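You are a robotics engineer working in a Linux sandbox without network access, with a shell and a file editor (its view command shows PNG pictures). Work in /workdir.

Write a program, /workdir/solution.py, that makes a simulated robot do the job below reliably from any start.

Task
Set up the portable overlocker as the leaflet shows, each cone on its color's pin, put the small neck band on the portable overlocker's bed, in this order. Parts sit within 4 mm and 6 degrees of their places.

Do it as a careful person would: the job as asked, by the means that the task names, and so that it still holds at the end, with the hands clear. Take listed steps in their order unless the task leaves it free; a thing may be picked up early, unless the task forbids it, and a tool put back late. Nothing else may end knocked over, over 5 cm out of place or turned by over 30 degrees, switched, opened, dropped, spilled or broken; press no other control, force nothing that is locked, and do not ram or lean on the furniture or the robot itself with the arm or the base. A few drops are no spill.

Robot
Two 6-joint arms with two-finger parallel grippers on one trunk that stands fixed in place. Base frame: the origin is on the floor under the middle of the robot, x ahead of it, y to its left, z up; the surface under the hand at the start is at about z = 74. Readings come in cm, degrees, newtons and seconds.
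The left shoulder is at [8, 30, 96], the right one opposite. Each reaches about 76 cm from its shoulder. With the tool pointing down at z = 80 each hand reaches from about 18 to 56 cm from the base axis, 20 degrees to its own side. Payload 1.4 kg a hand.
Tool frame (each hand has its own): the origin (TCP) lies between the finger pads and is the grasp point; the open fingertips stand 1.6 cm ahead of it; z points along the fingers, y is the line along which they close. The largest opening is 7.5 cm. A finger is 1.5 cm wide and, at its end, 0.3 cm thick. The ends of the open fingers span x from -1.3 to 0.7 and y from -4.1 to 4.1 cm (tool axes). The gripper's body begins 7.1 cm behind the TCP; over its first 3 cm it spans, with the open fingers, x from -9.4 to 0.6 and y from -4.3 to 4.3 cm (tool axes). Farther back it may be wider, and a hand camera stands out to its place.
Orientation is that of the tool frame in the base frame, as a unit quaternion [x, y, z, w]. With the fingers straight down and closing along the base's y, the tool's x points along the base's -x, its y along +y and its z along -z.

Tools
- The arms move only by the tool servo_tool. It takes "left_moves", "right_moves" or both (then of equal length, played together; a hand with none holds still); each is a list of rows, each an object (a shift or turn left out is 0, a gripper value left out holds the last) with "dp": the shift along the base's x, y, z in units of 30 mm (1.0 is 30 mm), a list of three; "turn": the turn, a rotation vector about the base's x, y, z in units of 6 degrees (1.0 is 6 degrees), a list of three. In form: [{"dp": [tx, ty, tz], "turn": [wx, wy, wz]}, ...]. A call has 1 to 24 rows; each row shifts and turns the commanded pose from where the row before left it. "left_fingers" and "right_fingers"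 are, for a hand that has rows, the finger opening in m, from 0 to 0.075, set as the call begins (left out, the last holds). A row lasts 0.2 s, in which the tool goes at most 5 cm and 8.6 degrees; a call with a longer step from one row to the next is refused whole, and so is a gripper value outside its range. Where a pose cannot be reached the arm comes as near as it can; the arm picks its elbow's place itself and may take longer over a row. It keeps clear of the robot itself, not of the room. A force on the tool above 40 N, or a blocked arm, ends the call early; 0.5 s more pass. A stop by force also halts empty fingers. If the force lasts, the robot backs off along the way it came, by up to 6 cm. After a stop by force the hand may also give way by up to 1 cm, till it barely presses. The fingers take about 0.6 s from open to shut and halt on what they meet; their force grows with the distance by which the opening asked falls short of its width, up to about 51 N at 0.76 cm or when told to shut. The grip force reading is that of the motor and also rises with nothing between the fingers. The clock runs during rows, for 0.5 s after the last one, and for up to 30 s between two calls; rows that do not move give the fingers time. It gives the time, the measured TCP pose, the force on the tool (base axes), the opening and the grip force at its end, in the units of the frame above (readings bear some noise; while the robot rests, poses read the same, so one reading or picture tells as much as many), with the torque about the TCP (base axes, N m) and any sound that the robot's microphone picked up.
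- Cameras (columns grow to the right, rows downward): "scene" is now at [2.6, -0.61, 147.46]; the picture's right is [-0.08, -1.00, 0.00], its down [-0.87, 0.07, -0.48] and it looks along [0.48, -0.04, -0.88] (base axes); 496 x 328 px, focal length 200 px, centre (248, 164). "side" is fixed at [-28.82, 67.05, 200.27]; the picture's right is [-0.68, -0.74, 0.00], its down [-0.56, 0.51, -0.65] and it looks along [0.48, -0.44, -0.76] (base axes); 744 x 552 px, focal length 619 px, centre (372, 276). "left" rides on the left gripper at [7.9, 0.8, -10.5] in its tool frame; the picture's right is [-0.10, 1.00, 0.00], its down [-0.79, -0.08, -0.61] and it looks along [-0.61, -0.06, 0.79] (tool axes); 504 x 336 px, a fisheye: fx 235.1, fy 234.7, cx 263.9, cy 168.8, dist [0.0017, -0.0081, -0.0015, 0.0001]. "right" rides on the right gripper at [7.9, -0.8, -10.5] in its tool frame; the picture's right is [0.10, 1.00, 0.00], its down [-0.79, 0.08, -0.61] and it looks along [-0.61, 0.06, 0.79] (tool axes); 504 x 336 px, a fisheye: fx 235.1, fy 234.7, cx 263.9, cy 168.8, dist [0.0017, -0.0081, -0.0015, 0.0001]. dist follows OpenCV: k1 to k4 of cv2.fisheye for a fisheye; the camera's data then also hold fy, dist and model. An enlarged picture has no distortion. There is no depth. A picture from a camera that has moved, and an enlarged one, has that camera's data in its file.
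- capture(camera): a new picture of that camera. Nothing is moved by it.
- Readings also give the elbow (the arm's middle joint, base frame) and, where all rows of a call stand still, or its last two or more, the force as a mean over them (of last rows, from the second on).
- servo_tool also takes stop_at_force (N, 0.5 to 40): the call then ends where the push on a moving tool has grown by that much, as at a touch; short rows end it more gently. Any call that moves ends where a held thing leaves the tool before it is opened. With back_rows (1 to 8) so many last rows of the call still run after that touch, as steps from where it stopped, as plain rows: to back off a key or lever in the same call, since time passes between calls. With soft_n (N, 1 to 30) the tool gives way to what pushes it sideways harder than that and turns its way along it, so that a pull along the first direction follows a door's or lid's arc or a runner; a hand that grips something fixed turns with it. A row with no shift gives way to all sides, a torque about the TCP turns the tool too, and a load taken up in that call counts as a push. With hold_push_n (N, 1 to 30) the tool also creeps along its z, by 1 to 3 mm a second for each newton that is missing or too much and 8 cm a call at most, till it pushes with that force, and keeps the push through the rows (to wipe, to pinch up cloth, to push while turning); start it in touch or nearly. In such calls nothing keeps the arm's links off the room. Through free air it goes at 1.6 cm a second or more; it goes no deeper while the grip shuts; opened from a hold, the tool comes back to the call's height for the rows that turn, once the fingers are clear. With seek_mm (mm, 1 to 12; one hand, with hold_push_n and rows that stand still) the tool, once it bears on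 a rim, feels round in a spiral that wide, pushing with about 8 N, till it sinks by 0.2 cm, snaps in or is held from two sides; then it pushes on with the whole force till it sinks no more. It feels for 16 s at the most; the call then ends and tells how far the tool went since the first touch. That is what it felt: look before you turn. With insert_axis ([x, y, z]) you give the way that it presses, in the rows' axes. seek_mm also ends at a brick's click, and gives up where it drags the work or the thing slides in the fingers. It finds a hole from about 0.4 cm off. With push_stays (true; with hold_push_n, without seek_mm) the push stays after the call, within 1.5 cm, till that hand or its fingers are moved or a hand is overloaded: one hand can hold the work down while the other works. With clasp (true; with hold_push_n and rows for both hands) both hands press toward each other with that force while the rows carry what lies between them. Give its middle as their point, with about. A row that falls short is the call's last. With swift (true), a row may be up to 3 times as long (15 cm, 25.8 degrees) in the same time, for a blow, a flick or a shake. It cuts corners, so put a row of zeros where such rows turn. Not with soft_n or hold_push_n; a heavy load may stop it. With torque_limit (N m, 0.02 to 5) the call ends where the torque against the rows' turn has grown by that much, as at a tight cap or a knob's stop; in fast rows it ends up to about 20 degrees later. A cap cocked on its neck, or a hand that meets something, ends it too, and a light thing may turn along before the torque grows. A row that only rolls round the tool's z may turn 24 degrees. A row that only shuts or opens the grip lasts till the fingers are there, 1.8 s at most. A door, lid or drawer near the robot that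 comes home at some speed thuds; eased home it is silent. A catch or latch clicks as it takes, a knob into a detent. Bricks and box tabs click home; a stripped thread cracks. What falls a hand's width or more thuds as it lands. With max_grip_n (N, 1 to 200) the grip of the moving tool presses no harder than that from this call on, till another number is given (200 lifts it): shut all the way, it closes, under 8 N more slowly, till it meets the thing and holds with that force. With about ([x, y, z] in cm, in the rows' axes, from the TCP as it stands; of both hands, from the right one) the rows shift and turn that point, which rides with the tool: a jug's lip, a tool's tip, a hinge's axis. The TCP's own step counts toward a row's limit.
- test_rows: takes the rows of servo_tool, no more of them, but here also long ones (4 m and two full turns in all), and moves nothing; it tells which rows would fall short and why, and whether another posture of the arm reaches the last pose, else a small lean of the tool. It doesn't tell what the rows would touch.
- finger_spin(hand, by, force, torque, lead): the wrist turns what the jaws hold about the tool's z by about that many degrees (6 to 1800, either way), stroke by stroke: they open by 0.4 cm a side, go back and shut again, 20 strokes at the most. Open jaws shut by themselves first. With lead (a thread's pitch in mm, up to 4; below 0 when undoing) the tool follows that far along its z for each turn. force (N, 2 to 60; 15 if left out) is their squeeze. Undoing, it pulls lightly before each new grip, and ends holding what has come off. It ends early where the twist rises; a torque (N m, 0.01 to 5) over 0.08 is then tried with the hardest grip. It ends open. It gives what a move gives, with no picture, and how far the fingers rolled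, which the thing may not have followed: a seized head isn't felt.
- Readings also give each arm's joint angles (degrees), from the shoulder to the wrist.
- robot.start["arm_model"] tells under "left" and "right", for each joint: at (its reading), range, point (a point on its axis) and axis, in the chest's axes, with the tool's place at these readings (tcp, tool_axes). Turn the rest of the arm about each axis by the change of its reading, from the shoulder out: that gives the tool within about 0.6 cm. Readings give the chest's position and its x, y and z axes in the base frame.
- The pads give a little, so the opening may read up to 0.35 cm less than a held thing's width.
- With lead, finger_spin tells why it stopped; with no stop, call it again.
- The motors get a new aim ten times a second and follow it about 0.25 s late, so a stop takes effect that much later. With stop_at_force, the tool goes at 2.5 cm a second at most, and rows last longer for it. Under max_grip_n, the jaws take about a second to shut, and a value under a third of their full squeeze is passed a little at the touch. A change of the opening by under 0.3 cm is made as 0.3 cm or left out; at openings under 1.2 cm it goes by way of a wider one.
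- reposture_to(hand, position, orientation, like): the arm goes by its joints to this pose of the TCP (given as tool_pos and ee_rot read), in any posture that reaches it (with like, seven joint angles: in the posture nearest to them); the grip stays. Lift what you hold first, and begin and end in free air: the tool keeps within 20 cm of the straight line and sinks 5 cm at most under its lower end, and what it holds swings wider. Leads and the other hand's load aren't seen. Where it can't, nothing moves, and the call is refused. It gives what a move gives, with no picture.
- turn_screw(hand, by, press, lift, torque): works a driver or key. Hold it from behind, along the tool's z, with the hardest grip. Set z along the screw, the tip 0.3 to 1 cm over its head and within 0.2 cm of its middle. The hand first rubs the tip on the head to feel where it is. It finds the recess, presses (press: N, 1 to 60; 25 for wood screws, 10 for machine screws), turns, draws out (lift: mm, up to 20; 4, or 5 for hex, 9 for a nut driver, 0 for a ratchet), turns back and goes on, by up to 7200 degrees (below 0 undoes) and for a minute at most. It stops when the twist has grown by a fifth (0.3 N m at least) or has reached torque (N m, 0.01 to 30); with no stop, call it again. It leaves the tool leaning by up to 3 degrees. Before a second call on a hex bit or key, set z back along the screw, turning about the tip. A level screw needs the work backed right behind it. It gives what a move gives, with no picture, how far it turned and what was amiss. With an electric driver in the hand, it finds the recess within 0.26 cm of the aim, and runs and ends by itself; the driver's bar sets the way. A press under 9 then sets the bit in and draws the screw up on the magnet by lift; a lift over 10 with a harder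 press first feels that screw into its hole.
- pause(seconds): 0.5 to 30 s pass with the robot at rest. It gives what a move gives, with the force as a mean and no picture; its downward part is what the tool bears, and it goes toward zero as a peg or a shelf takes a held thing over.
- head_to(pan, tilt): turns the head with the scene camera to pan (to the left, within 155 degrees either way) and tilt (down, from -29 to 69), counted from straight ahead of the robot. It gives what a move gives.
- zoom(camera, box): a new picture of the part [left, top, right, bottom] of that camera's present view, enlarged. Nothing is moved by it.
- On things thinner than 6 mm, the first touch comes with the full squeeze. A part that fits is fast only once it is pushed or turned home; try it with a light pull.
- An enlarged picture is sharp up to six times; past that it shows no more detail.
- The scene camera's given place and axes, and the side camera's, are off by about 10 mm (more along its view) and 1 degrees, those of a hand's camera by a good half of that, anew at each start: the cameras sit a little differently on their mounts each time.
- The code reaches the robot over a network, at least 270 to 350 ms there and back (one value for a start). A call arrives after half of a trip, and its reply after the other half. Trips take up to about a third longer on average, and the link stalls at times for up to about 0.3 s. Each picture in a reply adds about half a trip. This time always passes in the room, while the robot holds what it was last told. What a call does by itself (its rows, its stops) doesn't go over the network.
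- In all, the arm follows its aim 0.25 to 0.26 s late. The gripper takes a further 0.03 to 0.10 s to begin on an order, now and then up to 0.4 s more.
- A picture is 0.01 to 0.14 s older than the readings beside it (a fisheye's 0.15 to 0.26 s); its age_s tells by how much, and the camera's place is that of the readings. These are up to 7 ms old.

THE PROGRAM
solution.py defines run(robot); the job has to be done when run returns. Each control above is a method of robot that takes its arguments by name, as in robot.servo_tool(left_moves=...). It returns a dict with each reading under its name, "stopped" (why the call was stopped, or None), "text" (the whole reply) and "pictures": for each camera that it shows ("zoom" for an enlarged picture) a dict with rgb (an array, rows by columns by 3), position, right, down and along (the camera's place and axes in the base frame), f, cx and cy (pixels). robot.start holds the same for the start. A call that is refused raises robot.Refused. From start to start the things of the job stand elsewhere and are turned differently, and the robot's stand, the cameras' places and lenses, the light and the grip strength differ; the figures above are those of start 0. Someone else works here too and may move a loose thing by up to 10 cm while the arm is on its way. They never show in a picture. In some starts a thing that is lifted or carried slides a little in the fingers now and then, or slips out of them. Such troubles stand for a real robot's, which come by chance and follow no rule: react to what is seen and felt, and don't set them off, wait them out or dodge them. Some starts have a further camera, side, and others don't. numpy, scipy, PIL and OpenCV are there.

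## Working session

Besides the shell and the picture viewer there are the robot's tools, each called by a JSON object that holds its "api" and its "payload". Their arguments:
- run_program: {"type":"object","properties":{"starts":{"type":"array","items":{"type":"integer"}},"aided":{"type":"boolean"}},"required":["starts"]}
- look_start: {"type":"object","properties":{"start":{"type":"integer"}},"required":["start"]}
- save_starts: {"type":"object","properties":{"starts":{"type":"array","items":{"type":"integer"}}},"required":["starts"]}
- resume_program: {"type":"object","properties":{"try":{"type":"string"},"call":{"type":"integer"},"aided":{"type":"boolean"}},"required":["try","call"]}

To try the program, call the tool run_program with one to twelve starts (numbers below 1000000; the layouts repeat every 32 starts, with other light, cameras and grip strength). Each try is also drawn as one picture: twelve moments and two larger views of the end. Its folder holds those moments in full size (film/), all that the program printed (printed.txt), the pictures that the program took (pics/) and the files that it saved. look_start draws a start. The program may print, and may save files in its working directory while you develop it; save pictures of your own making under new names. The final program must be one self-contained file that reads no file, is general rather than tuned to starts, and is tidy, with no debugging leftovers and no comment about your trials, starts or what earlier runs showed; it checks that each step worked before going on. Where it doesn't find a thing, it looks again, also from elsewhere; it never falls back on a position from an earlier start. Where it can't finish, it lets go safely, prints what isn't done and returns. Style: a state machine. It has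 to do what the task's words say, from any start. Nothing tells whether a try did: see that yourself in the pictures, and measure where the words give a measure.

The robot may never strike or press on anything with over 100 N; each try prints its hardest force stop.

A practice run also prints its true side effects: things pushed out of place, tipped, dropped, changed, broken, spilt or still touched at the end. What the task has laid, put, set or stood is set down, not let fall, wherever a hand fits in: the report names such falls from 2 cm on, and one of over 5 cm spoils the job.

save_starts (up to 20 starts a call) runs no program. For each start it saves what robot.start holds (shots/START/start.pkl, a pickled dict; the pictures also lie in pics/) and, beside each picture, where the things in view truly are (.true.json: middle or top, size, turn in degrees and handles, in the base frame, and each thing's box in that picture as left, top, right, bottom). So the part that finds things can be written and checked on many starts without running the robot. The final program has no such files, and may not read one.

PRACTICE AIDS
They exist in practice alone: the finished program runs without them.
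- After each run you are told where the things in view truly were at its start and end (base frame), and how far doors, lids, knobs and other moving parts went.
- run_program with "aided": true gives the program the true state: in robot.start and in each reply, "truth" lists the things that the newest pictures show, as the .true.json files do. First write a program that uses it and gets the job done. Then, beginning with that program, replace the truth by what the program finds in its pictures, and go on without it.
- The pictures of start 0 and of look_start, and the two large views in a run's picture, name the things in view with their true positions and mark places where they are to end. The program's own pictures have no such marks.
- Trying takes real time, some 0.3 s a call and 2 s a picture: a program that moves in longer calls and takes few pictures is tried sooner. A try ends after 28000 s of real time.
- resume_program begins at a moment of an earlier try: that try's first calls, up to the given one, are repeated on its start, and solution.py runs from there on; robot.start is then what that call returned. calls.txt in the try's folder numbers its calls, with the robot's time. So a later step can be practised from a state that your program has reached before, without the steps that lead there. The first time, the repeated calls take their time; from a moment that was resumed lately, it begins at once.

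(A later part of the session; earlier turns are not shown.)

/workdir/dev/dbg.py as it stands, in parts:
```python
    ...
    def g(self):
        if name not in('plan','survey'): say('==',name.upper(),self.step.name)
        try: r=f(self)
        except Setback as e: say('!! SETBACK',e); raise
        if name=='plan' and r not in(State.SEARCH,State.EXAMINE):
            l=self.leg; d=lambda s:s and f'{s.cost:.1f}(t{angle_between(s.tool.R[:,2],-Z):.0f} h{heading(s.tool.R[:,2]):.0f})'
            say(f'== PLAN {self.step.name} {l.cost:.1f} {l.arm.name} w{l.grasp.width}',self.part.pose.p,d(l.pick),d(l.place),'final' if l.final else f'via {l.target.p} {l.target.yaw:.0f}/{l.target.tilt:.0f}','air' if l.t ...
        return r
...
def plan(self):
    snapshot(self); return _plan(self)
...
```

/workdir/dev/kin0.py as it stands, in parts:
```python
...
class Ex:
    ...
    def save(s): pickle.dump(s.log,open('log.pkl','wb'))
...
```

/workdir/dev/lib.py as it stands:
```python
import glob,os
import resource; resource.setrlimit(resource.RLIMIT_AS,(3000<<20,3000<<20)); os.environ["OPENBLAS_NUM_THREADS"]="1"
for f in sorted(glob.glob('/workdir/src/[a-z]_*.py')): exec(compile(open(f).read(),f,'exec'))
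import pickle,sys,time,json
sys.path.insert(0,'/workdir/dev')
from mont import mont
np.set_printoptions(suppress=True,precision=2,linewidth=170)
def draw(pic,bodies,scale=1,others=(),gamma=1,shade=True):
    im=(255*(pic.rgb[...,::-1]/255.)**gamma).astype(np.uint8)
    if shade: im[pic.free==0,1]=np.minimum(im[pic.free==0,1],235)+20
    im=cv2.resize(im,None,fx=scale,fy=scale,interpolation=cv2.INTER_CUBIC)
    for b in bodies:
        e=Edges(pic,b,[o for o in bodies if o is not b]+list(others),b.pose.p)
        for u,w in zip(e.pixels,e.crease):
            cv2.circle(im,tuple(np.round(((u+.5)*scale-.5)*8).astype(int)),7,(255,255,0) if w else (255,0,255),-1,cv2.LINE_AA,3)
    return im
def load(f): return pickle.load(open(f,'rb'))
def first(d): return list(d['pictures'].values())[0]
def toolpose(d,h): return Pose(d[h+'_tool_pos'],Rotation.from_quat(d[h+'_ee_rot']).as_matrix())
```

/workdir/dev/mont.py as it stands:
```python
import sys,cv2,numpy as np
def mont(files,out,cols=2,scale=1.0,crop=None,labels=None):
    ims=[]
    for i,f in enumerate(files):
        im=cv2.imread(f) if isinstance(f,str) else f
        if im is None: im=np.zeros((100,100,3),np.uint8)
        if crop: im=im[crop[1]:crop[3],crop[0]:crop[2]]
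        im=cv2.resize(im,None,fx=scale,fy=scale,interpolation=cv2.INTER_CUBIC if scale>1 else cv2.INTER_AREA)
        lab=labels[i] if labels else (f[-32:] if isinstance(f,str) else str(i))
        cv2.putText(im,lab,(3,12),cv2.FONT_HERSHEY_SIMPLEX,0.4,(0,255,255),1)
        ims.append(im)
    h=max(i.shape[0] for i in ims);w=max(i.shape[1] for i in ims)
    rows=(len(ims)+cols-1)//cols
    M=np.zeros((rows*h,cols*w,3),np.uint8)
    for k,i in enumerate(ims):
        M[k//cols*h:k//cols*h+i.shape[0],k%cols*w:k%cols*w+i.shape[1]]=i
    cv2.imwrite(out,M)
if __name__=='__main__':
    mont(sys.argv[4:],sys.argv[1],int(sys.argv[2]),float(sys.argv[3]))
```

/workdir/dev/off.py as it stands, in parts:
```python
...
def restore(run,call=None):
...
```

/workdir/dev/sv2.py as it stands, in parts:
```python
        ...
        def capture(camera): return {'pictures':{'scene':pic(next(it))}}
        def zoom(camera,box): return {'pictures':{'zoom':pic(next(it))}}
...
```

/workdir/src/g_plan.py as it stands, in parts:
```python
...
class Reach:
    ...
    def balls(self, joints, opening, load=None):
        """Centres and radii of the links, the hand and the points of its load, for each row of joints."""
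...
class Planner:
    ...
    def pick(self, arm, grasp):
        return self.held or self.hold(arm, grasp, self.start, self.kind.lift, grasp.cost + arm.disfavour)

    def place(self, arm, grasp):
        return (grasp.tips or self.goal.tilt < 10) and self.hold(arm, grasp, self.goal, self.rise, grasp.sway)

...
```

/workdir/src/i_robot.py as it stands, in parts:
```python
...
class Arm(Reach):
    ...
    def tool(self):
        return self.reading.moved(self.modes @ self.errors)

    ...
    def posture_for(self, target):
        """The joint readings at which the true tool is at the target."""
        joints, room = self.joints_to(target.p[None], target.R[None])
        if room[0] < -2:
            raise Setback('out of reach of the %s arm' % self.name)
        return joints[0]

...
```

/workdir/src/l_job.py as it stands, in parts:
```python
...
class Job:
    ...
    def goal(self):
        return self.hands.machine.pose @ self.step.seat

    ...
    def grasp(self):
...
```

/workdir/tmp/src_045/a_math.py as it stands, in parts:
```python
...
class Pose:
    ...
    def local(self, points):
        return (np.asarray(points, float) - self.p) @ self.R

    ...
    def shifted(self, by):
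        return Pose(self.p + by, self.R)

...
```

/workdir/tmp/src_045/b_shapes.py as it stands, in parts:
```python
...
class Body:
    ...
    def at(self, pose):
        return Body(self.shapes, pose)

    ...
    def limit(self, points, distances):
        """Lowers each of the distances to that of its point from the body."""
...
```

View /workdir/runs/048_start116/film.png

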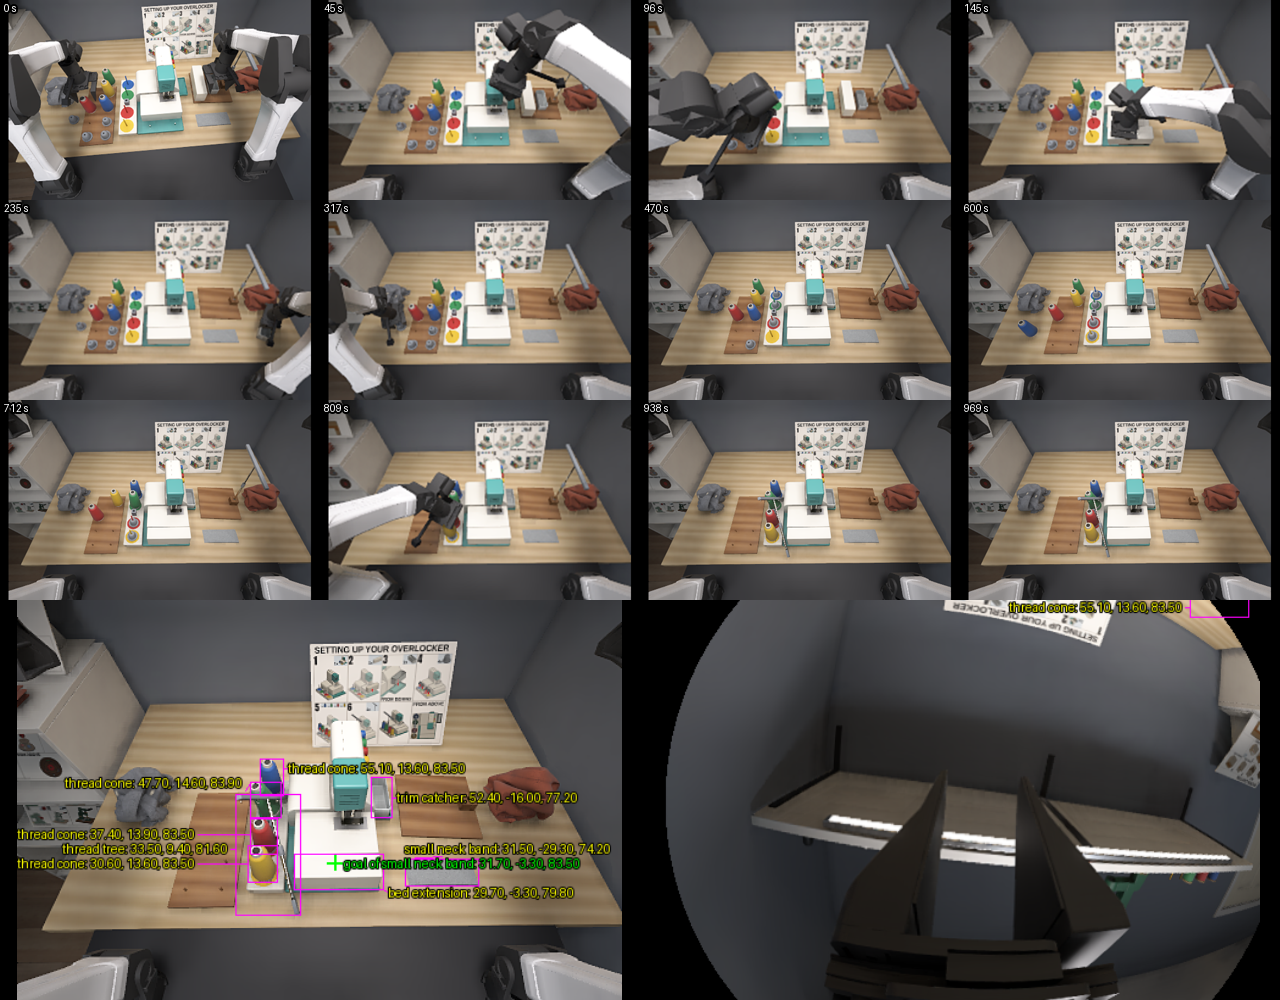

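```bash
cd /workdir && cat src/d_models.py | sed -n 1,80p; for d in runs/04[2-8]_*; do awk -v d=$(basename $d) '/== SEAT thread tree/{s=1} s&&/refit thread tree/{r=$0} s&&/lower/{print d, substr(r,index(r," at ")), "=>", substr($0,index($0,"lower"))} /== CHECK|SETBACK/{s=0}' $d/log.txt; done | sed 's/  */ /g; s/true tilt.*=>/=>/; s/\[ /[/g' | cut -c1-190
```

```text
# --------------------------------------------------------------------------- the things of the job

# The overlocker's frame lies on the table under the tree's socket, with x along the row of pins.
PINS = {'blue': 12.2, 'green': 5.2, 'red': -5.2, 'yellow': -12.2}
PLATE_TOP, PIN_TOP, SOCKET_TOP, BASE_TOP, BED_TOP = 3.5, 11.0, 6.7, 2.2, 9.5
MACHINE_MIDDLE, TRAY = np.array([0, -12, 5.0]), (9.66, -29.7)


def machine_shapes():
    shapes = [
        Box((-16.07, 15.8), (-4.65, 3.88), (0, PLATE_TOP), 0.27, 'white'),
        Box((-16.08, 16.0), (-26.95, -4.78), (0.5, 2.36), 0.4, 'teal', 0.7, foot=0.5),
        Box((-10.23, 0.97), (-26.45, -7.23), (BASE_TOP, BED_TOP), 0.27, 'white', crease=0.3),
        Hull([(x, y, z) for x in (1, 15.8) for y, z in ((-16, 2), (-5, 2), (-5, 8), (-5.8, 10), (-8, 10.9), (-16, 10.9))]),
        Box((1.1, 15.86), (-26.65, -15.8), (BASE_TOP, BED_TOP), 0.3, 'white', 0.5, foot=0),
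        Hull([(x, y, z) for x in (0.98, 16) for y, z in ((-26.8, 8.9), (-26.8, 9.6), (-26, 11.2), (-24, 12.6), (-15.7, 12.6), (-15.7, 8.9))]),
        Box((4.1, 16.1), (-23.0, -15.8), (7, 25.6), 1.7, 'white', 0.3, foot=0),
        Box((-3.72, 4.14), (-22.96, -16.05), (16.7, 25.54), 0.6, 'teal', foot=1),
        Box((-2.6, 0.3), (-23.4, -17.8), (BED_TOP, 10.6), weight=0),
        Box((-1.8, 0.3), (-21.3, -17.8), (BED_TOP, 16.7), weight=0),
        Box((5, 15), (-24.6, -23), (20.5, 23.5), weight=0),
        Box((16, 17.9), (-23, -16), (9, 16), weight=0),
        Lathe(*TRAY, [(0.53, 0.8), (0.53, 2.15), (0.43, 2.25)], 'teal', foot=0.5, core=(5.44, 2.2)),
        Patch(*TRAY, 2.26, 0.26, 'lit', 0.4, (5.44, 2.2), mouth=True),
        Wire([(-9.9, -26.5, 2.35), (0.7, -26.5, 2.35)], unit(Z + 0.6 * Y), 'teal'),
        Wire([(1.4, -26.7, 2.35), (15.5, -26.7, 2.35)], unit(Z + 0.6 * Y), 'teal'),
        Box((-1.09, 1.09), (-1.09, 1.09), (PLATE_TOP, SOCKET_TOP), 0, 'grey', crease=0.5, step=0.2, foot=1),
        Patch(0, 0, SOCKET_TOP, 0.05, 'dark', core=(0.5, 0.5))]
    for colour, x in PINS.items():
        shapes += [Patch(x, 0, PLATE_TOP, 3.28, colour, step=0.3),
                   Lathe(x, 0, [(0.29, PLATE_TOP), (0.29, PIN_TOP - 0.2), (0.15, PIN_TOP)], colour, foot=0, step=0.3)]
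    return shapes + [Lathe(-13.15, y, [(0.3, BASE_TOP), (0.3, 3.6)], 'metal', 0.5, foot=0) for y in (-23, -11)]


def cone_shapes(colour):
    return [Lathe(0, 0, [(2.75, 1.05), (2.84, 1.55), (2.05, 9.8), (1.67, 10.39)], colour, foot=0.5),
            Lathe(0, 0, [(1.29, 10.39), (1.15, 11.3)], 'white', 0.6),
            Lathe(0, 0, [(2.33, 0), (2.3, 1.05)], 'white', 0.3),
            Patch(0, 0, 11.3, 0.84, 'dark', 0.6), Patch(0, 0, -0.01, 1.97, 'lit', facing=-1, mouth=True)]


def holder_shapes():
    return [Lathe(0, 0, [(2.39, 0), (2.39, 0.4)], 'grey', crease=0.7, foot=0.7),
            Lathe(0, 0, [(1.74, 0.4), (1.52, 3.0), (1.2, 3.4)], 'grey', crease=0.5, foot=0),
            Patch(0, 0, 3.4, 0.36, 'dark'), Patch(0, 0, 0.41, 1.75, 'lit', 0.6, mouth=True)]


def extension_shapes():
    return [Box((-9.6, 9.6), (-2.75, 2.75), (0, 7.3), 0.35, 'white', crease=0.3)]


def catcher_shapes():
    core = (4.92, 1.67)
    shell = Lathe(0, 0, [(0.28, 0), (0.49, 0.09), (0.58, 0.3), (0.58, 4)], 'grey', core=core)
    shell.solid = False
    return [shell, Patch(0, 0, 4.01, 0.32, 'lit', 0.7, core, mouth=True), Patch(0, 0, 4.01, 0.56, 'lit', 0.5, core),
            Box((-5.1, 5.1), (-1.85, 1.85), (0, 0.25), weight=0),
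            *(Box((-5.2, 5.2), (2.0 * s, 2.25 * s), (0.4, 4), weight=0) for s in (1, -1)),
            *(Box((5.25 * s, 5.5 * s), (-1.95, 1.95), (0.4, 4), weight=0) for s in (1, -1))]


def tree_shapes():
    return [Lathe(0, 0, [(0.01, 0), (0.1, 0.3)], 'metal', step=0.15, core=(0.38, 0.38)),
            Box((-0.49, 0.49), (-0.49, 0.49), (0.3, 3.4), 0.05, 'metal', foot=0, step=0.15),
            Lathe(0, 0, [(0.45, 3.4), (0.45, 13.9)], 'metal', 0.5, foot=0),
            Lathe(0, 0, [(0.74, 13.9), (0.74, 16.1)], 'grey'),
            Lathe(0, 0, [(0.3, 16.1), (0.3, 27.4)], 'metal', 0.3, foot=0),
            Box((-13.2, 13.2), (-0.7, 0.7), (27.4, 28.4), 0.25, 'pale', foot=1),
            Box((-12.7, 12.7), (-0.1, 0.1), (26.4, 27.4), weight=0)]


def block_shapes():
    """The block that the tree stands in at first, in the tree's frame."""
    return [Box((-2, 2), (-2, 2), (0, 3.2), weight=0)]


def band_shapes():
    return [Box((-8.2, 8.2), (-3.45, 3.45), (0, 0.22), 0, 'grey', foot=1)]
045_start12 at [0.27 -0.01 7.89] t0.3 y89.8 d0.06/0.1 err [0.08 0.01 0.09] => lower F3 from [-0.14 -0.08 3.51] h -0.08 [0.5 -0.53] [-2. -2. 4.]
046_start100 at [0.01 -0.02 7.92] t0.2 y0.0 d0.01/0.1 err [-0.05 -0.03 0.02] => lower F3 from [0.06 0.02 3.52] h -0.15 [0.24 -0.36] [-3. 2. 5.]
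046_start101 at [-0.29 -0.09 7.78] t0.3 y0.3 d0.13/0.7 err [-0.03 0.06 -0.02] => lower F3 from [0.01 -0.06 3.46] h -0.05 [0.12 0.08] [-3. -2. -1.]
046_start102 at [0.1 0.06 7.99] t0.5 y-0.6 d0.07/0.2 err [-0.1 0.07 0.09] => lower F3 from [-0.15 0.07 3.5 ] h -0.15 [0.47 0.62] [-4. -4. 5.]
046_start103 at [0.07 -0.01 7.99] t0.2 y-0.4 d0.12/0.2 err [-0.03 0.03 0.09] => lower F3 from [-0.03 0.12 3.64] h -0.05 [0.34 0.55] [-2. -3. 4.]
046_start104 at [0.11 -0.02 7.97] t0.3 y-0.3 d0.05/0.1 err [0.03 -0. -0.03] => lower F3 from [-0.08 -0.05 3.46] h -0.12 [0.38 0.41] [-2. 0. 2.]
046_start108 at [0.24 0.12 7.85] t0.5 y90.2 d0.19/0.6 err [0.02 0.02 0.05] => lower F3 from [-0.03 0.08 3.51] h 0.00 [0.35 -0.5 ] [-1. -1. 4.]
047_start109 at [-0.1 0.01 7.75] t0.3 y0.4 d0.06/0.2 err [-0.04 0.01 0.05] => lower F3 from [-0.04 0.13 3.37] h -0.14 [0.31 0.5 ] [-2. -1. 4.]
047_start111 at [-0.03 -0.08 7.9 ] t0.4 y179.0 d0.18/0.2 err [-0.03 -0.02 -0. ] => lower F3 from [0.01 0.01 3.51] h -0.19 [0.53 0.44] [-3. -2. 4.]
047_start113 at [-0.08 0.05 7.55] t0.4 y-179.9 d0.34/0.4 err [0.02 -0.02 0.05] => lower F3 from [-0.03 0.14 3.6 ] h -0.12 [0.39 0.52] [-2. -1. 4.]
047_start114 at [0.15 0.13 8.19] t0.6 y1.3 d0.06/0.2 err [0.01 -0. -0.01] => lower F3 from [-0.08 -0.14 3.53] h -0.22 [0.43 0.23] [-3. -3. 4.]
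048_start110 at [0.12 -0.07 7.84] t0.5 y-1.5 d0.09/0.1 err [0.03 -0.05 -0.06] => lower F3 from [-0.11 -0.06 3.53] h -0.22 [0.23 -0.39] [-2. 1. 6.]
048_start112 at [0.09 0.14 7.58] t0.1 y-0.7 d0.30/0.5 err [-0.08 0.34 -0.12] => lower F3 from [0.01 0.03 3.69] h -0.28 [0.34 0.72] [-0. 0. 4.]
048_start115 at [0.16 0.03 7.95] t0.3 y-1.5 d0.07/0.1 err [0.11 0. -0.05] => lower F3 from [0.02 0.02 3.5 ] h -0.18 [0.44 -0.31] [-3. 1. 4.]
048_start116 at [0.32 -0.13 7.92] t0.7 y0.4 d0.24/0.3 err [-0.05 -0.02 0.02] => lower F3 from [-0.08 0.03 3.49] h -0.12 [0.29 0.36] [-1. -1. 4.]
048_start117 at [-0.08 -0.04 8.02] t0.3 y-0.3 d0.19/0.4 err [0.04 0.02 0.02] => lower F3 from [0.12 0.06 3.43] h -0.18 [0.52 0.46] [-1. -2. 4.]
048_start118 at [-0.1 -0.1 7.93] t0.2 y-0.6 d0.06/0.3 err [-0.05 -0.12 0.13] => lower F3 from [-0.17 0.01 3.52] h -0.04 [0.18 -0.05] [-2. -0. 5.]awk: fatal: cannot open file `runs/043_start12/log.txt' for reading: No such file or directory
```

```bash
cd /workdir && sed -n 120,160p dev/dbg.py; cat dev/build.py; ls runs/048_start116/snap*; sed -n '505,520p' runs/048_start116/calls.txt; python dev/mont.py tmp/m.jpg 2 0.6 runs/048_start116/o0509_tree[0-3].jpg
```

```text
        def persistent_id(s,o):
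            if o is job.robot: return 'robot'
            if isinstance(o,Kind): return kinds.index(o)
    with open(f'snap{DBG["calls"]}.pkl','wb') as f: P(f).dump(job.__dict__)
def restore(job,data):
    kinds=[s.kind for s in job.steps]; robot=job.robot
    class U(pickle.Unpickler):
        def persistent_load(s,k): return robot if k=='robot' else kinds[k]
        def find_class(s,m,n): return globals()[n] if n in globals() and not m.startswith(('numpy','scipy','builtins','copyreg')) else super().find_class(m,n)
    job.__dict__.update(U(io.BytesIO(data)).load())
_plan=Job.plan
def plan(self):
    snapshot(self); return _plan(self)
Job.plan=plan
RESUME=None
_init=Job.__init__
def init(self,robot):
    if RESUME is None: return _init(self,robot)
    class Fake: start=RESUME_START
    _init(self,Fake); self.robot=robot; restore(self,base64.b64decode(RESUME[1])); DBG['calls']=RESUME[0]
    Job.start=lambda self:State.PLAN
Job.__init__=init
import glob,sys,base64,pickle
s=''.join(open(f).read() for f in sorted(glob.glob('/workdir/src/[a-z]_*.py')))
for f in sys.argv[1:]:
    if '@' in f:
        run,call=f.split('@'); d=glob.glob(f'/workdir/runs/{run}*')[0]
        st=pickle.load(open('/workdir/shots/0/start.pkl','rb')); st={k:v for k,v in st.items() if k.startswith(('left','right','pictures'))}
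        st['pictures']={k:{**v,'rgb':v['rgb'][:40,:40].copy()} for k,v in st['pictures'].items() if k in('left','right')}
        s+=f'\nRESUME=({call},{base64.b64encode(open(f"{d}/snap{call}.pkl","rb").read())})\nRESUME_START=pickle.loads(base64.b64decode({base64.b64encode(pickle.dumps(st))}))\n'
    else: s+='\n\n'+open('/workdir/dev/'+f+'.py').read()
open('/workdir/solution.py','w').write(s); compile(s,'solution.py','exec'); print(s.count('\n'),'lines',len(s)//1000,'kB')
runs/048_start116/snap102.pkl
runs/048_start116/snap131.pkl
runs/048_start116/snap166.pkl
runs/048_start116/snap197.pkl
runs/048_start116/snap233.pkl
runs/048_start116/snap266.pkl
runs/048_start116/snap303.pkl
runs/048_start116/snap318.pkl
runs/048_start116/snap339.pkl
runs/048_start116/snap376.pkl
runs/048_start116/snap409.pkl
runs/048_start116/snap442.pkl
runs/048_start116/snap478.pkl
runs/048_start116/snap536.pkl
runs/048_start116/snap54.pkl
runs/048_start116/snap543.pkl
runs/048_start116/snap550.pkl
runs/048_start116/snap557.pkl
505 879.3 s pause
506 879.6 s capture
507 880.1 s zoom
508 880.6 s zoom
509 881.1 s zoom
510 883.0 s servo_tool
511 884.1 s servo_tool
512 885.1 s servo_tool
513 889.8 s servo_tool
514 891.4 s servo_tool
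515 893.5 s servo_tool
516 893.8 s capture
517 895.3 s pause
518 895.6 s capture
519 896.1 s zoom
520 902.2 s servo_tool
```

View /workdir/tmp/m.jpg

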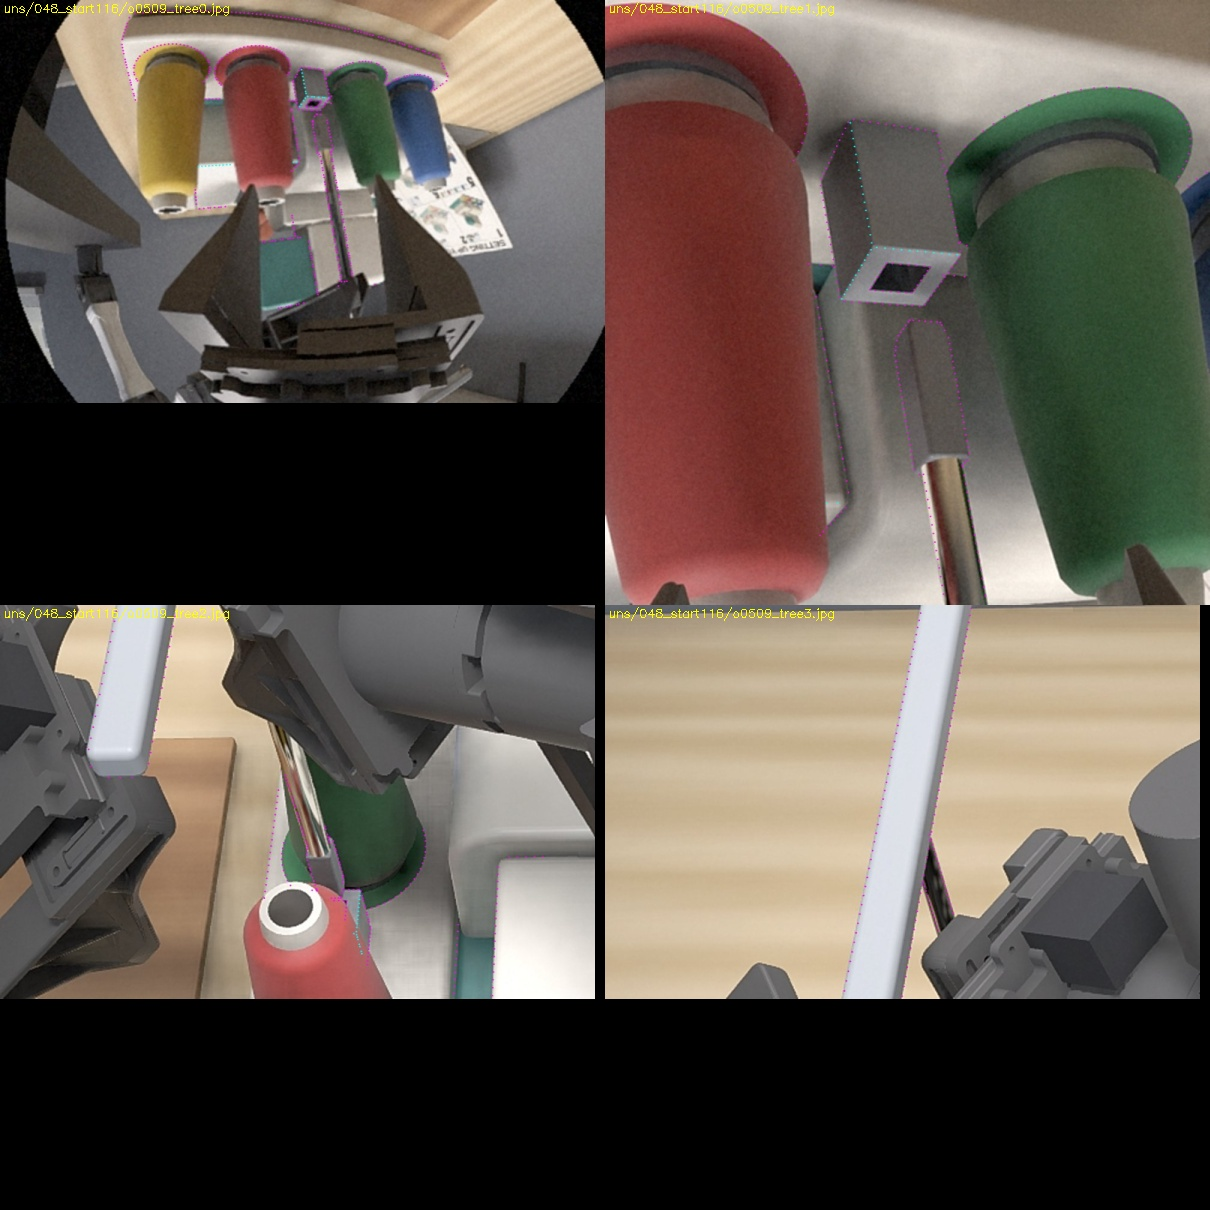

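```bash
cd /workdir && cat > solution.py <<'EOF'
from PIL import Image
def run(robot):
    s=robot.start
    print(s['right_tool_pos'],s['right_ee_rot'],s['right_opening'],s['right_force'],s['left_tool_pos'])
    ims=[]
    r=robot.capture(camera='scene'); print([t for t in r.get('truth',[]) if 'tree' in t['name']])
    Image.fromarray(robot.zoom(camera='scene',box=[130,40,330,240])['pictures']['zoom']['rgb']).save('z.png')
    Image.fromarray(robot.capture(camera='left')['pictures']['left']['rgb']).save('l.png')
    Image.fromarray(robot.capture(camera='right')['pictures']['right']['rgb']).save('r.png')
EOF
```

```text
(no output)
```

{"api": "resume_program", "payload": {"try": "048_start116", "call": 514, "aided": true}}

```text
start 116: the program ran to its end; ended at 894 s after 4 calls; force stops 0; side effects: none; picture: runs/049_start116/film.png
truly, at the start (base frame, cm): cone holder middle [27.5, 32.8, 76.5], turned 90.0 degrees; thread cone middle [51.5, 24.0, 80.4], turned 90.0 degrees; cone holder middle [27.5, 24.2, 76.5], turned 90.0 degrees; thread cone middle [42.5, 33.0, 80.4], turned 90.0 degrees; cone holder middle [37.4, 41.3, 75.7], turned -141.0 degrees; thread cone middle [59.9, 24.5, 79.6], turned 159.0 degrees; cone holder middle [34.5, 24.2, 76.5], turned 90.0 degrees; thread cone middle [42.5, 24.0, 80.4], turned 90.0 degrees; thread tree middle [51.0, -39.9, 89.0], turned -3.0 degrees; bed extension middle [51.8, -24.9, 78.4], turned -93.0 degrees; trim catcher middle [51.4, -33.1, 76.8], turned -3.0 degrees; small neck band middle [31.5, -29.3, 74.2], its own corners [[28.0, -37.2, 74.1], [34.6, -37.3, 74.1], [34.9, -37.2, 74.2], [28.3, -37.2, 74.3]], 55% lying open; portable overlocker's bed top [31.7, -3.3, 83.5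], turned 0.0 degrees; cone board middle [40.0, 28.5, 75.1], turned -90.0 degrees; fittings board middle [51.4, -32.1, 76.0], turned -93.0 degrees; grey cardigan middle [54.5, 50.9, 76.8], its own corners (two of the hem, then the upper outer ends) [[55.3, 58.3, 74.3], [61.5, 43.0, 74.3], [54.4, 45.4, 74.5], [48.8, 51.1, 74.2]], the middle of its top edge [60.3, 53.6, 74.2], 16% lying open
truly, at the end (base frame, cm): cone holder middle [37.6, 13.7, 79.2], turned 59.0 degrees; thread cone middle [30.6, 13.6, 83.5], turned 60.0 degrees; cone holder middle [30.5, 13.6, 79.2], turned 81.0 degrees; thread cone middle [37.7, 13.5, 83.5], turned 60.0 degrees; cone holder middle [55.0, 13.7, 79.2], turned -171.0 degrees; thread cone middle [48.0, 13.5, 83.5], turned 144.0 degrees; cone holder middle [47.9, 13.6, 79.2], turned 80.0 degrees; thread cone middle [55.1, 13.5, 83.5], turned 65.0 degrees; thread tree middle [42.3, 13.1, 91.7], turned 0.0 degrees; bed extension middle [29.7, -3.3, 79.8], turned 0.0 degrees; trim catcher middle [52.4, -16.0, 77.2], turned 0.0 degrees; small neck band middle [31.5, -29.3, 74.2], its own corners [[28.0, -37.2, 74.1], [34.6, -37.3, 74.1], [34.9, -37.2, 74.2], [28.3, -37.2, 74.3]], 55% lying open; portable overlocker's bed top [31.7, -3.3, 83.5], turned 0.0 degrees; portable overlocker middle [43.5, -0.5, 86.7], turned 0.0 degrees; cone board middle [40.0, 28.5, 75.1], turned -90.0 degrees; grey cardigan middle [54.5, 50.9, 76.8], its own corners (two of the hem, then the upper outer ends) [[55.3, 58.3, 74.3], [61.5, 43.0, 74.3], [54.4, 45.4, 74.5], [48.8, 51.1, 74.2]], the middle of its top edge [60.3, 53.6, 74.2], 16% lying open
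[41.95, 13.92, 92.94] [-0.377, 0.712, 0.324, 0.496] 3.42 [-1.8, -2.2, 1.5] [38.11, 20.4, 91.59]
[{'name': 'thread tree', 'centre': [42.3, 13.1, 91.7], 'size': [26.4, 1.5, 28.4], 'yaw': 0.0, 'tilt': 3, 'foot_top_z': [77.1, 106.3]}]
```

```bash
cd /workdir && python dev/mont.py tmp/m.jpg 3 1 runs/049_start116/{z,l,r}.png; python dev/build.py dbg; cat > tmp/t1.py <<'EOF'
import sys; sys.argv=sys.argv[:1]
exec(open('/workdir/dev/off.py').read())
job=restore('048_start116',478); job.plan(); l=job.leg; arm=l.arm; part=job.part
print('way',l.place.way,'tool',l.place.tool.p,'z',l.place.tool.R[:,2],'x',l.place.tool.R[:,0],'pickway',l.pick.way,l.grasp.opening)
body=part.kind.body.at(job.goal)
for s in np.linspace(0,1,8):
    j=arm.posture_for(l.place.tool.shifted(s*l.place.way)); c,r=arm.balls(j[None],l.grasp.opening); d=r+5.; body.limit(c[0],d); g=d-r
    big=np.flatnonzero(r>0.9); k=big[g[big].argmin()]
    print(f'{s:.2f}',g.min().round(2),'big',g[k].round(2),k-len(r),r[k],job.goal.local(c[0,k]).round(1))
EOF
python tmp/t1.py
```

```text
2828 lines 144 kB
way [-1.96 -3.45  5.77] tool [43.39 12.75 92.23] z [ 0.46  0.81 -0.36] x [-0.18 -0.31 -0.93] pickway [-2.14 -3.28  5.8 ] 3.45
0.00 1.01 big 1.66 -31 1.7 [-5.3 -3.3 25.2]
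0.14 1.01 big 1.4 -62 1.3666666666666667 [-4.8 -2.1 24.5]
0.29 1.02 big 1.35 -62 1.3666666666666667 [-5.1 -2.6 25.3]
0.43 1.24 big 1.42 -62 1.3666666666666667 [-5.4 -3.1 26.1]
0.57 1.57 big 1.57 -62 1.3666666666666667 [-5.7 -3.6 26.9]
0.71 1.98 big 1.98 -62 1.3666666666666667 [-5.9 -4.  27.8]
0.86 2.29 big 2.29 -70 1.1384615384615384 [-5.6 -4.  26.7]
1.00 2.65 big 2.65 -70 1.1384615384615384 [-5.9 -4.5 27.5]
```

View /workdir/tmp/m.jpg

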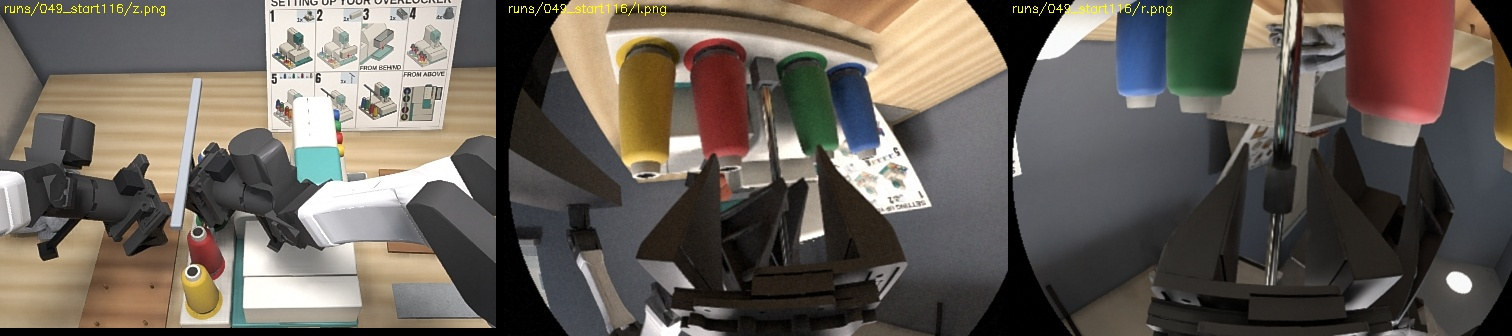

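```bash
cd /workdir && ls dev; dev/lg 048_start110 learn | awk -F'[[|]' '$2>=88 && $2<=262' | sed 's/trim catcher/tc/' | cut -c1-150; echo; dev/lg 048_start118 learn | awk -F'[[|]' '$2>=140 && $2<=250' | sed 's/trim catcher/tc/'| cut -c1-150
```

```text
aid.py
arm1.py
arm2.py
ba1.py
ba2.py
bench.py
bias.py
build.py
catch.py
chk.py
dbg.py
ed.py
feas.py
feas2.py
fing1.py
grip0.py
kin0.py
lg
lib.py
mach0.py
mbench.py
mk
mont.py
off.py
pfit.py
pick0.py
reheld.py
replay.py
slips.py
sm
sv.py
sv2.py
sv3.py
svtest.py
view0.py
x1.py
x10.py
x11.py
x12.py
x13.py
x2.py
x3.py
x4.py
x5.py
x6.py
x7.py
x8.py
x9.py
x_cfg.py
x_drop.py
x_ext.py
x_faces.py
x_slip.py
[91|182|127] refit bed extension q0.82 at [-13.19 -17. 1.95] t0.1 y88.0 d0.21/0.2 err [-0.08 0. -0.2 ] T 0 yaw 0.0
[99|188|135] survey M [36.21 7.02 74. ] -1.6 lost [] heaps 3
[99|188|144] == PLAN tc 2.5 right w0.25 [44.24 -41.12 74.43] 0.6(t30 h-85) 1.1(t30 h88) final 
[104|208|149] refit tc q0.38 at [10.08 -46.53 0.4 ] t1.3 y4.9 d1.52/1.2 err [0.87 -5.09 -0.4 ] T 0 yaw 7.0
[104|208|149] !! SETBACK the tc is not where it was
[104|208|149] == RECOVER tc
[112|213|157] survey M [36.21 7.02 74. ] -1.6 lost [] heaps 3
[112|213|159] == PLAN tc 0.7 right w0.25 [44.46 -34.74 74.43] 0.3(t10 h4) 0.3(t10 h-2) final 
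[115|228|162] refit tc q0.99 at [9.29 -41.68 0.86] t0.2 y4.7 d0.48/0.7 err [0.1 -0.28 0.06] T 0 yaw 7.0
[117|231|164] refit tc q0.84 at [9.29 -41.67 0.81] t0.8 y4.7 d0.05/0.6 err [0.1 -0.29 0.01] T 0 yaw 7.0
[119|236|166] grip 0.24 of 0.25
[121|238|168] refit tc q0.90 at [9.22 -41.59 3.54] t1.1 y5.1 d0.07/0.7 err [0.05 -0.32 0.14] T 2 yaw 7.0
[122|241|169] bring aside [-1. -0.96 0.23] 0s
[123|241|170] refit tc q0.93 at [8.59 -30.64 4.3 ] t0.3 y-1.3 d0.05/0.1 err [-0.11 -0.06 -0. ] T 1 yaw 0.0
[125|241|172] refit tc q0.79 at [8.75 -30.57 4.2 ] t0.7 y-1.3 d0.20/0.4 err [0.05 0. -0.1 ] T 1 yaw 0.0
[129|246|175] refit tc q0.77 at [9.62 -29.76 3.42] t1.8 y-0.9 d0.22/2.0 err [-0.02 0.04 -0.28] T 0 yaw 0.0
[134|259|180] lower F3 from [0.14 -0.02 1.52] h 0.49 [0.18 0.03] [-1. -1. 5.]
[137|261|182] refit tc q0.78 at [9.81 -29.64 3.48] t0.5 y-1.4 d0.06/0.8 err [0. 0.04 -0.22] T 2 yaw -1.0
[140|263|185] refit tc q0.74 at [9.8 -29.73 3.5 ] t0.4 y-1.4 d0.06/0.4 err [0.01 0.06 -0.3 ] T 2 yaw -1.0
[145|276|192] lower F3 from [-0.02 0. 1.44] h 0.29 [0.04 0.01] [-0. -0. 4.]
[149|279|195] refit tc q0.93 at [10.07 -29.76 1.52] t5.4 y-2.8 d0.30/5.2 err [0.19 -0.04 -0.19] T 5 yaw -1.0
[152|283|197] refit tc q0.88 at [10.08 -29.76 1.49] t5.1 y-2.8 d0.03/0.4 err [0.21 -0.05 -0.22] T 5 yaw -1.0
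[155|286|199] refit tc q0.96 at [10.04 -29.73 1.58] t5.2 y-2.8 d0.10/0.2 err [0.16 -0.02 -0.13] T 5 yaw -1.0
[155|286|199] !! SETBACK the tc is not in its place
[155|286|199] == RECOVER tc
[163|292|205] survey M [36.21 7.02 74. ] -1.6 lost [] heaps 3
[163|292|206] == PLAN tc 0.9 right w0.25 [45.4 -22.99 75.58] 0.3(t5 h-6) 0.3(t0 h0) final 
[166|304|210] refit tc q0.91 at [9.9 -29.74 1.52] t5.0 y-2.6 d0.15/0.3 err [0.02 -0.03 -0.18] T 5 yaw -1.0
[168|308|211] refit tc q0.89 at [9.89 -29.7 1.37] t4.6 y-2.7 d0.16/0.4 err [0.03 0.01 -0.34] T 5 yaw -1.0
[170|313|213] grip 0.24 of 0.25
[174|317|216] refit tc q0.96 at [9.77 -29.65 4.06] t5.0 y-2.3 d0.17/0.6 err [-0.01 0.07 -0.24] T 5 yaw -1.0
[175|319|217] bring aside [-0.82 -0.73 0.36] 0s
[176|319|218] refit tc q0.96 at [9.09 -30.28 4.21] t1.2 y-2.5 d0.09/0.5 err [0.07 -0.02 -0.39] T 1 yaw -1.0
[178|319|219] refit tc q0.79 at [9.08 -30.31 4.35] t1.8 y-2.4 d0.17/1.3 err [0.09 0.02 -0.25] T 1 yaw -1.0
[183|325|222] refit tc q0.78 at [9.67 -29.86 3.54] t0.5 y-1.2 d0.05/0.5 err [0.08 0.02 -0.26] T 1 yaw 0.0
[188|336|228] lower F3 from [-0.09 0.01 1.14] h 0.44 [0.02 0.02] [-5. -0. 5.]
[191|338|230] refit tc q0.82 at [9.8 -29.72 3.36] t0.5 y-1.7 d0.07/0.4 err [0.08 -0.01 -0.24] T 2 yaw 0.0
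[194|340|233] refit tc q0.81 at [9.91 -29.71 3.73] t0.5 y-1.7 d0.05/0.3 err [0.01 0.01 -0.27] T 2 yaw 0.0
[200|354|239] lower F3 from [0.08 -0.02 1.53] h 0.36 [0.05 0. ] [-6. -2. 6.]
[204|358|242] refit tc q0.88 at [9.95 -29.71 1.49] t5.0 y-1.7 d0.18/4.6 err [0.18 -0.09 -0.22] T 5 yaw 0.0
[207|361|244] refit tc q0.96 at [9.94 -29.67 1.54] t5.1 y-1.6 d0.07/0.4 err [0.16 -0.06 -0.17] T 5 yaw 0.0
[210|364|247] refit tc q0.95 at [9.89 -29.64 1.59] t5.0 y-1.6 d0.07/0.2 err [0.12 -0.04 -0.12] T 5 yaw 0.0
[210|364|247] !! SETBACK the tc is not in its place
[210|364|247] == RECOVER tc
[218|370|252] survey M [36.21 7.02 74. ] -1.6 lost [] heaps 3
[218|370|254] == PLAN tc 1.1 right w0.25 [45.26 -22.89 75.59] 0.3(t25 h-2) 0.3(t20 h-2) final 
[221|383|258] refit tc q0.90 at [10.01 -29.61 1.45] t4.8 y-1.4 d0.18/0.2 err [0.24 -0.01 -0.26] T 5 yaw 0.0
[223|386|260] refit tc q0.85 at [10.08 -29.63 1.38] t4.9 y-1.7 d0.10/0.3 err [0.31 -0.02 -0.33] T 5 yaw 0.0
[225|391|261] grip 0.24 of 0.25
[229|394|264] refit tc q0.95 at [10.06 -29.67 4.1 ] t5.1 y-1.5 d0.10/0.7 err [0.28 0.06 -0.31] T 5 yaw 0.0
[230|396|265] bring aside [-0.82 -0.86 0.2 ] 0s
[231|396|266] refit tc q0.92 at [8.97 -30.56 4.25] t0.5 y-1.7 d0.06/0.5 err [0.27 0.02 -0.25] T 1 yaw 0.0
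[233|396|268] refit tc q0.90 at [8.88 -30.57 4.36] t1.5 y-1.6 d0.14/1.1 err [0.18 -0.03 -0.14] T 1 yaw 0.0
[240|404|273] refit tc q0.93 at [9.66 -29.89 3.37] t0.3 y-1.8 d0.04/0.1 err [0.17 0.02 -0.23] T 1 yaw 0.0
[244|414|279] lower F3 from [0.06 0.01 1.49] h -0.31 [0.02 -0.06] [-2. -1. 5.]
[248|418|282] refit tc q0.94 at [9.71 -29.82 1.02] t0.7 y-1.5 d0.13/0.9 err [0.12 0.01 -0.18] T 0 yaw 0.0
[256|425|288] survey M [36.21 7.02 74. ] -1.6 lost [] heaps 3
[256|425|289] == PLAN holder 0.4 left w3.3 [34.44 34.73 74.29] 0.2(t9 h9) 0.3(t10 h-2) final 
[259|437|293] refit holder q0.88 at [-2.58 27.88 0.04] t0.4 y-0.0 d0.34/0.2 err [-0.17 0.08 0.04] T 0 yaw -31.0
[261|440|295] refit holder q0.90 at [-2.57 27.89 0.02] t0.3 y-0.0 d0.03/0.0 err [-0.16 0.09 0.02] T 0 yaw -31.0

[141|292|223] refit tc q0.80 at [-3.61 -71.03 0.24] t1.6 y-0.0 d0.27/1.7 err [-0.02 -0.38 0.24] T 0 yaw 0.0
[143|295|225] refit tc q0.76 at [-3.6 -70.89 0.23] t1.8 y0.1 d0.14/0.3 err [-0.01 -0.23 0.22] T 0 yaw 0.0
[145|300|227] grip 0.22 of 0.25
[147|302|229] refit tc q0.92 at [-3.72 -70.99 3. ] t2.3 y-0.9 d0.11/1.0 err [0.05 -0.31 0.29] T 1 yaw 0.0
[149|315|239] bring aside [-0.97 -0.93 0.15] 4s
[150|315|240] refit tc q0.77 at [8.83 -30.73 4.17] t0.5 y-0.9 d0.07/0.5 err [0.04 -0.11 0.07] T 1 yaw 0.0
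[152|315|242] refit tc q0.81 at [8.82 -30.69 4.15] t0.6 y-0.9 d0.04/0.1 err [0.03 -0.08 0.05] T 1 yaw 0.0
[156|320|244] refit tc q0.84 at [9.61 -29.81 3.34] t0.4 y-0.0 d0.10/0.4 err [0.12 -0.1 -0.06] T 1 yaw 0.0
[160|331|250] lower F3 from [-0.06 0.07 1.31] h 0.83 [0.1 0.25] [1. 1. 6.]
[163|333|253] refit tc q0.80 at [9.57 -29.6 3.15] t1.9 y-0.5 d0.04/1.9 err [-0.02 -0.06 0.15] T 1 yaw 0.0
[166|335|255] refit tc q0.76 at [9.85 -29.53 4.09] t1.2 y-0.6 d0.07/0.6 err [-0.06 0.03 0.19] T 0 yaw 0.0
[173|352|264] lower F3 from [-0.13 -0.11 1.21] h 0.45 [0.08 0.03] [-4. -4. 5.]
[176|353|267] refit tc q0.73 at [9.52 -29.76 2.78] t1.1 y-0.4 d0.07/1.0 err [-0.04 -0.06 0.18] T 2 yaw 0.0
[181|358|271] refit tc q0.73 at [9.56 -29.68 3.6 ] t0.6 y-0.1 d0.06/0.5 err [-0.03 0. 0.2 ] T 1 yaw 0.0
[186|371|278] lower F3 from [-0.15 -0.04 1.36] h 0.80 [-0.04 0.1 ] [-6. -6. 5.]
[189|372|281] refit tc q0.71 at [9.68 -29.78 3. ] t0.7 y-0.7 d0.04/0.4 err [-0.02 -0.05 0.2 ] T 2 yaw 0.0
[192|375|283] refit tc q0.71 at [9.61 -29.78 3.41] t0.0 y-0.4 d0.12/0.5 err [0.01 0.02 0.21] T 2 yaw 0.0
[197|388|290] lower F3 from [-0.09 0.08 1.17] h 0.90 [0.19 0.38] [2. 2. 6.]
[200|389|293] refit tc q0.75 at [9.65 -29.67 3.3 ] t0.8 y-0.4 d0.11/0.7 err [-0.05 -0.04 0.2 ] T 2 yaw 0.0
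[203|392|296] refit tc q0.74 at [9.61 -29.53 3.71] t0.3 y-0.3 d0.06/0.4 err [-0.09 -0.01 0.21] T 1 yaw 0.0
[209|406|302] lower F3 from [0.16 0.09 1.46] h 1.04 [0.52 0.26] [-2. -2. 5.]
[212|408|305] refit tc q0.75 at [10.12 -29.77 3.09] t0.7 y-0.5 d0.14/0.9 err [0.01 0.01 0.19] T 1 yaw 0.0
[215|410|307] refit tc q0.71 at [9.88 -29.87 3.61] t0.2 y-0.2 d0.07/0.3 err [-0.12 -0.06 0.21] T 2 yaw 0.0
[220|424|315] lower F3 from [-0.01 -0.2 1.47] h 1.06 [0.45 0.13] [1. 0. 6.]
[225|428|319] refit tc q0.70 at [9.86 -29.85 3.29] t0.7 y-0.6 d0.07/0.2 err [-0.06 -0.06 0.29] T 1 yaw 0.0
[228|430|322] refit tc q0.72 at [9.63 -29.86 3.53] t0.1 y-0.3 d0.06/0.1 err [-0.07 -0.06 0.23] T 1 yaw 0.0
[233|442|329] lower F3 from [-0.47 -0.05 1.16] h 0.63 [-0.04 0.16] [-0. -0. 5.]
[236|444|332] refit tc q0.73 at [9.31 -29.88 2.87] t1.0 y-0.4 d0.06/1.3 err [-0.06 -0.09 0.17] T 2 yaw 0.0
[239|446|335] refit tc q0.72 at [9.84 -29.49 3.58] t0.5 y-0.6 d0.08/0.2 err [-0.06 -0. 0.18] T 1 yaw 0.0
[244|460|342] lower F3 from [0.23 0.04 1.27] h 0.94 [0.71 0. ] [-1. -1. 5.]
[245|461|343] !! SETBACK the tc does not go in
[245|461|343] == RECOVER tc
[247|463|345] refit tc q0.84 at [10.13 -29.76 3.17] t2.2 y-1.1 d0.04/1.8 err [0.01 0.02 0.17] T 2 yaw 0.0
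[247|463|345] == PLAN tc 0.4 right w0.25 [47.53 9.32 77.17] None 0.4(t32 h0) final 
[248|465|346] bring aside [-1.04 -1.04 0.03] 0s
[249|465|347] refit tc q0.76 at [8.66 -30.86 3.95] t0.8 y-0.4 d0.02/0.3 err [0.08 -0.14 0.05] T 1 yaw 1.0
```

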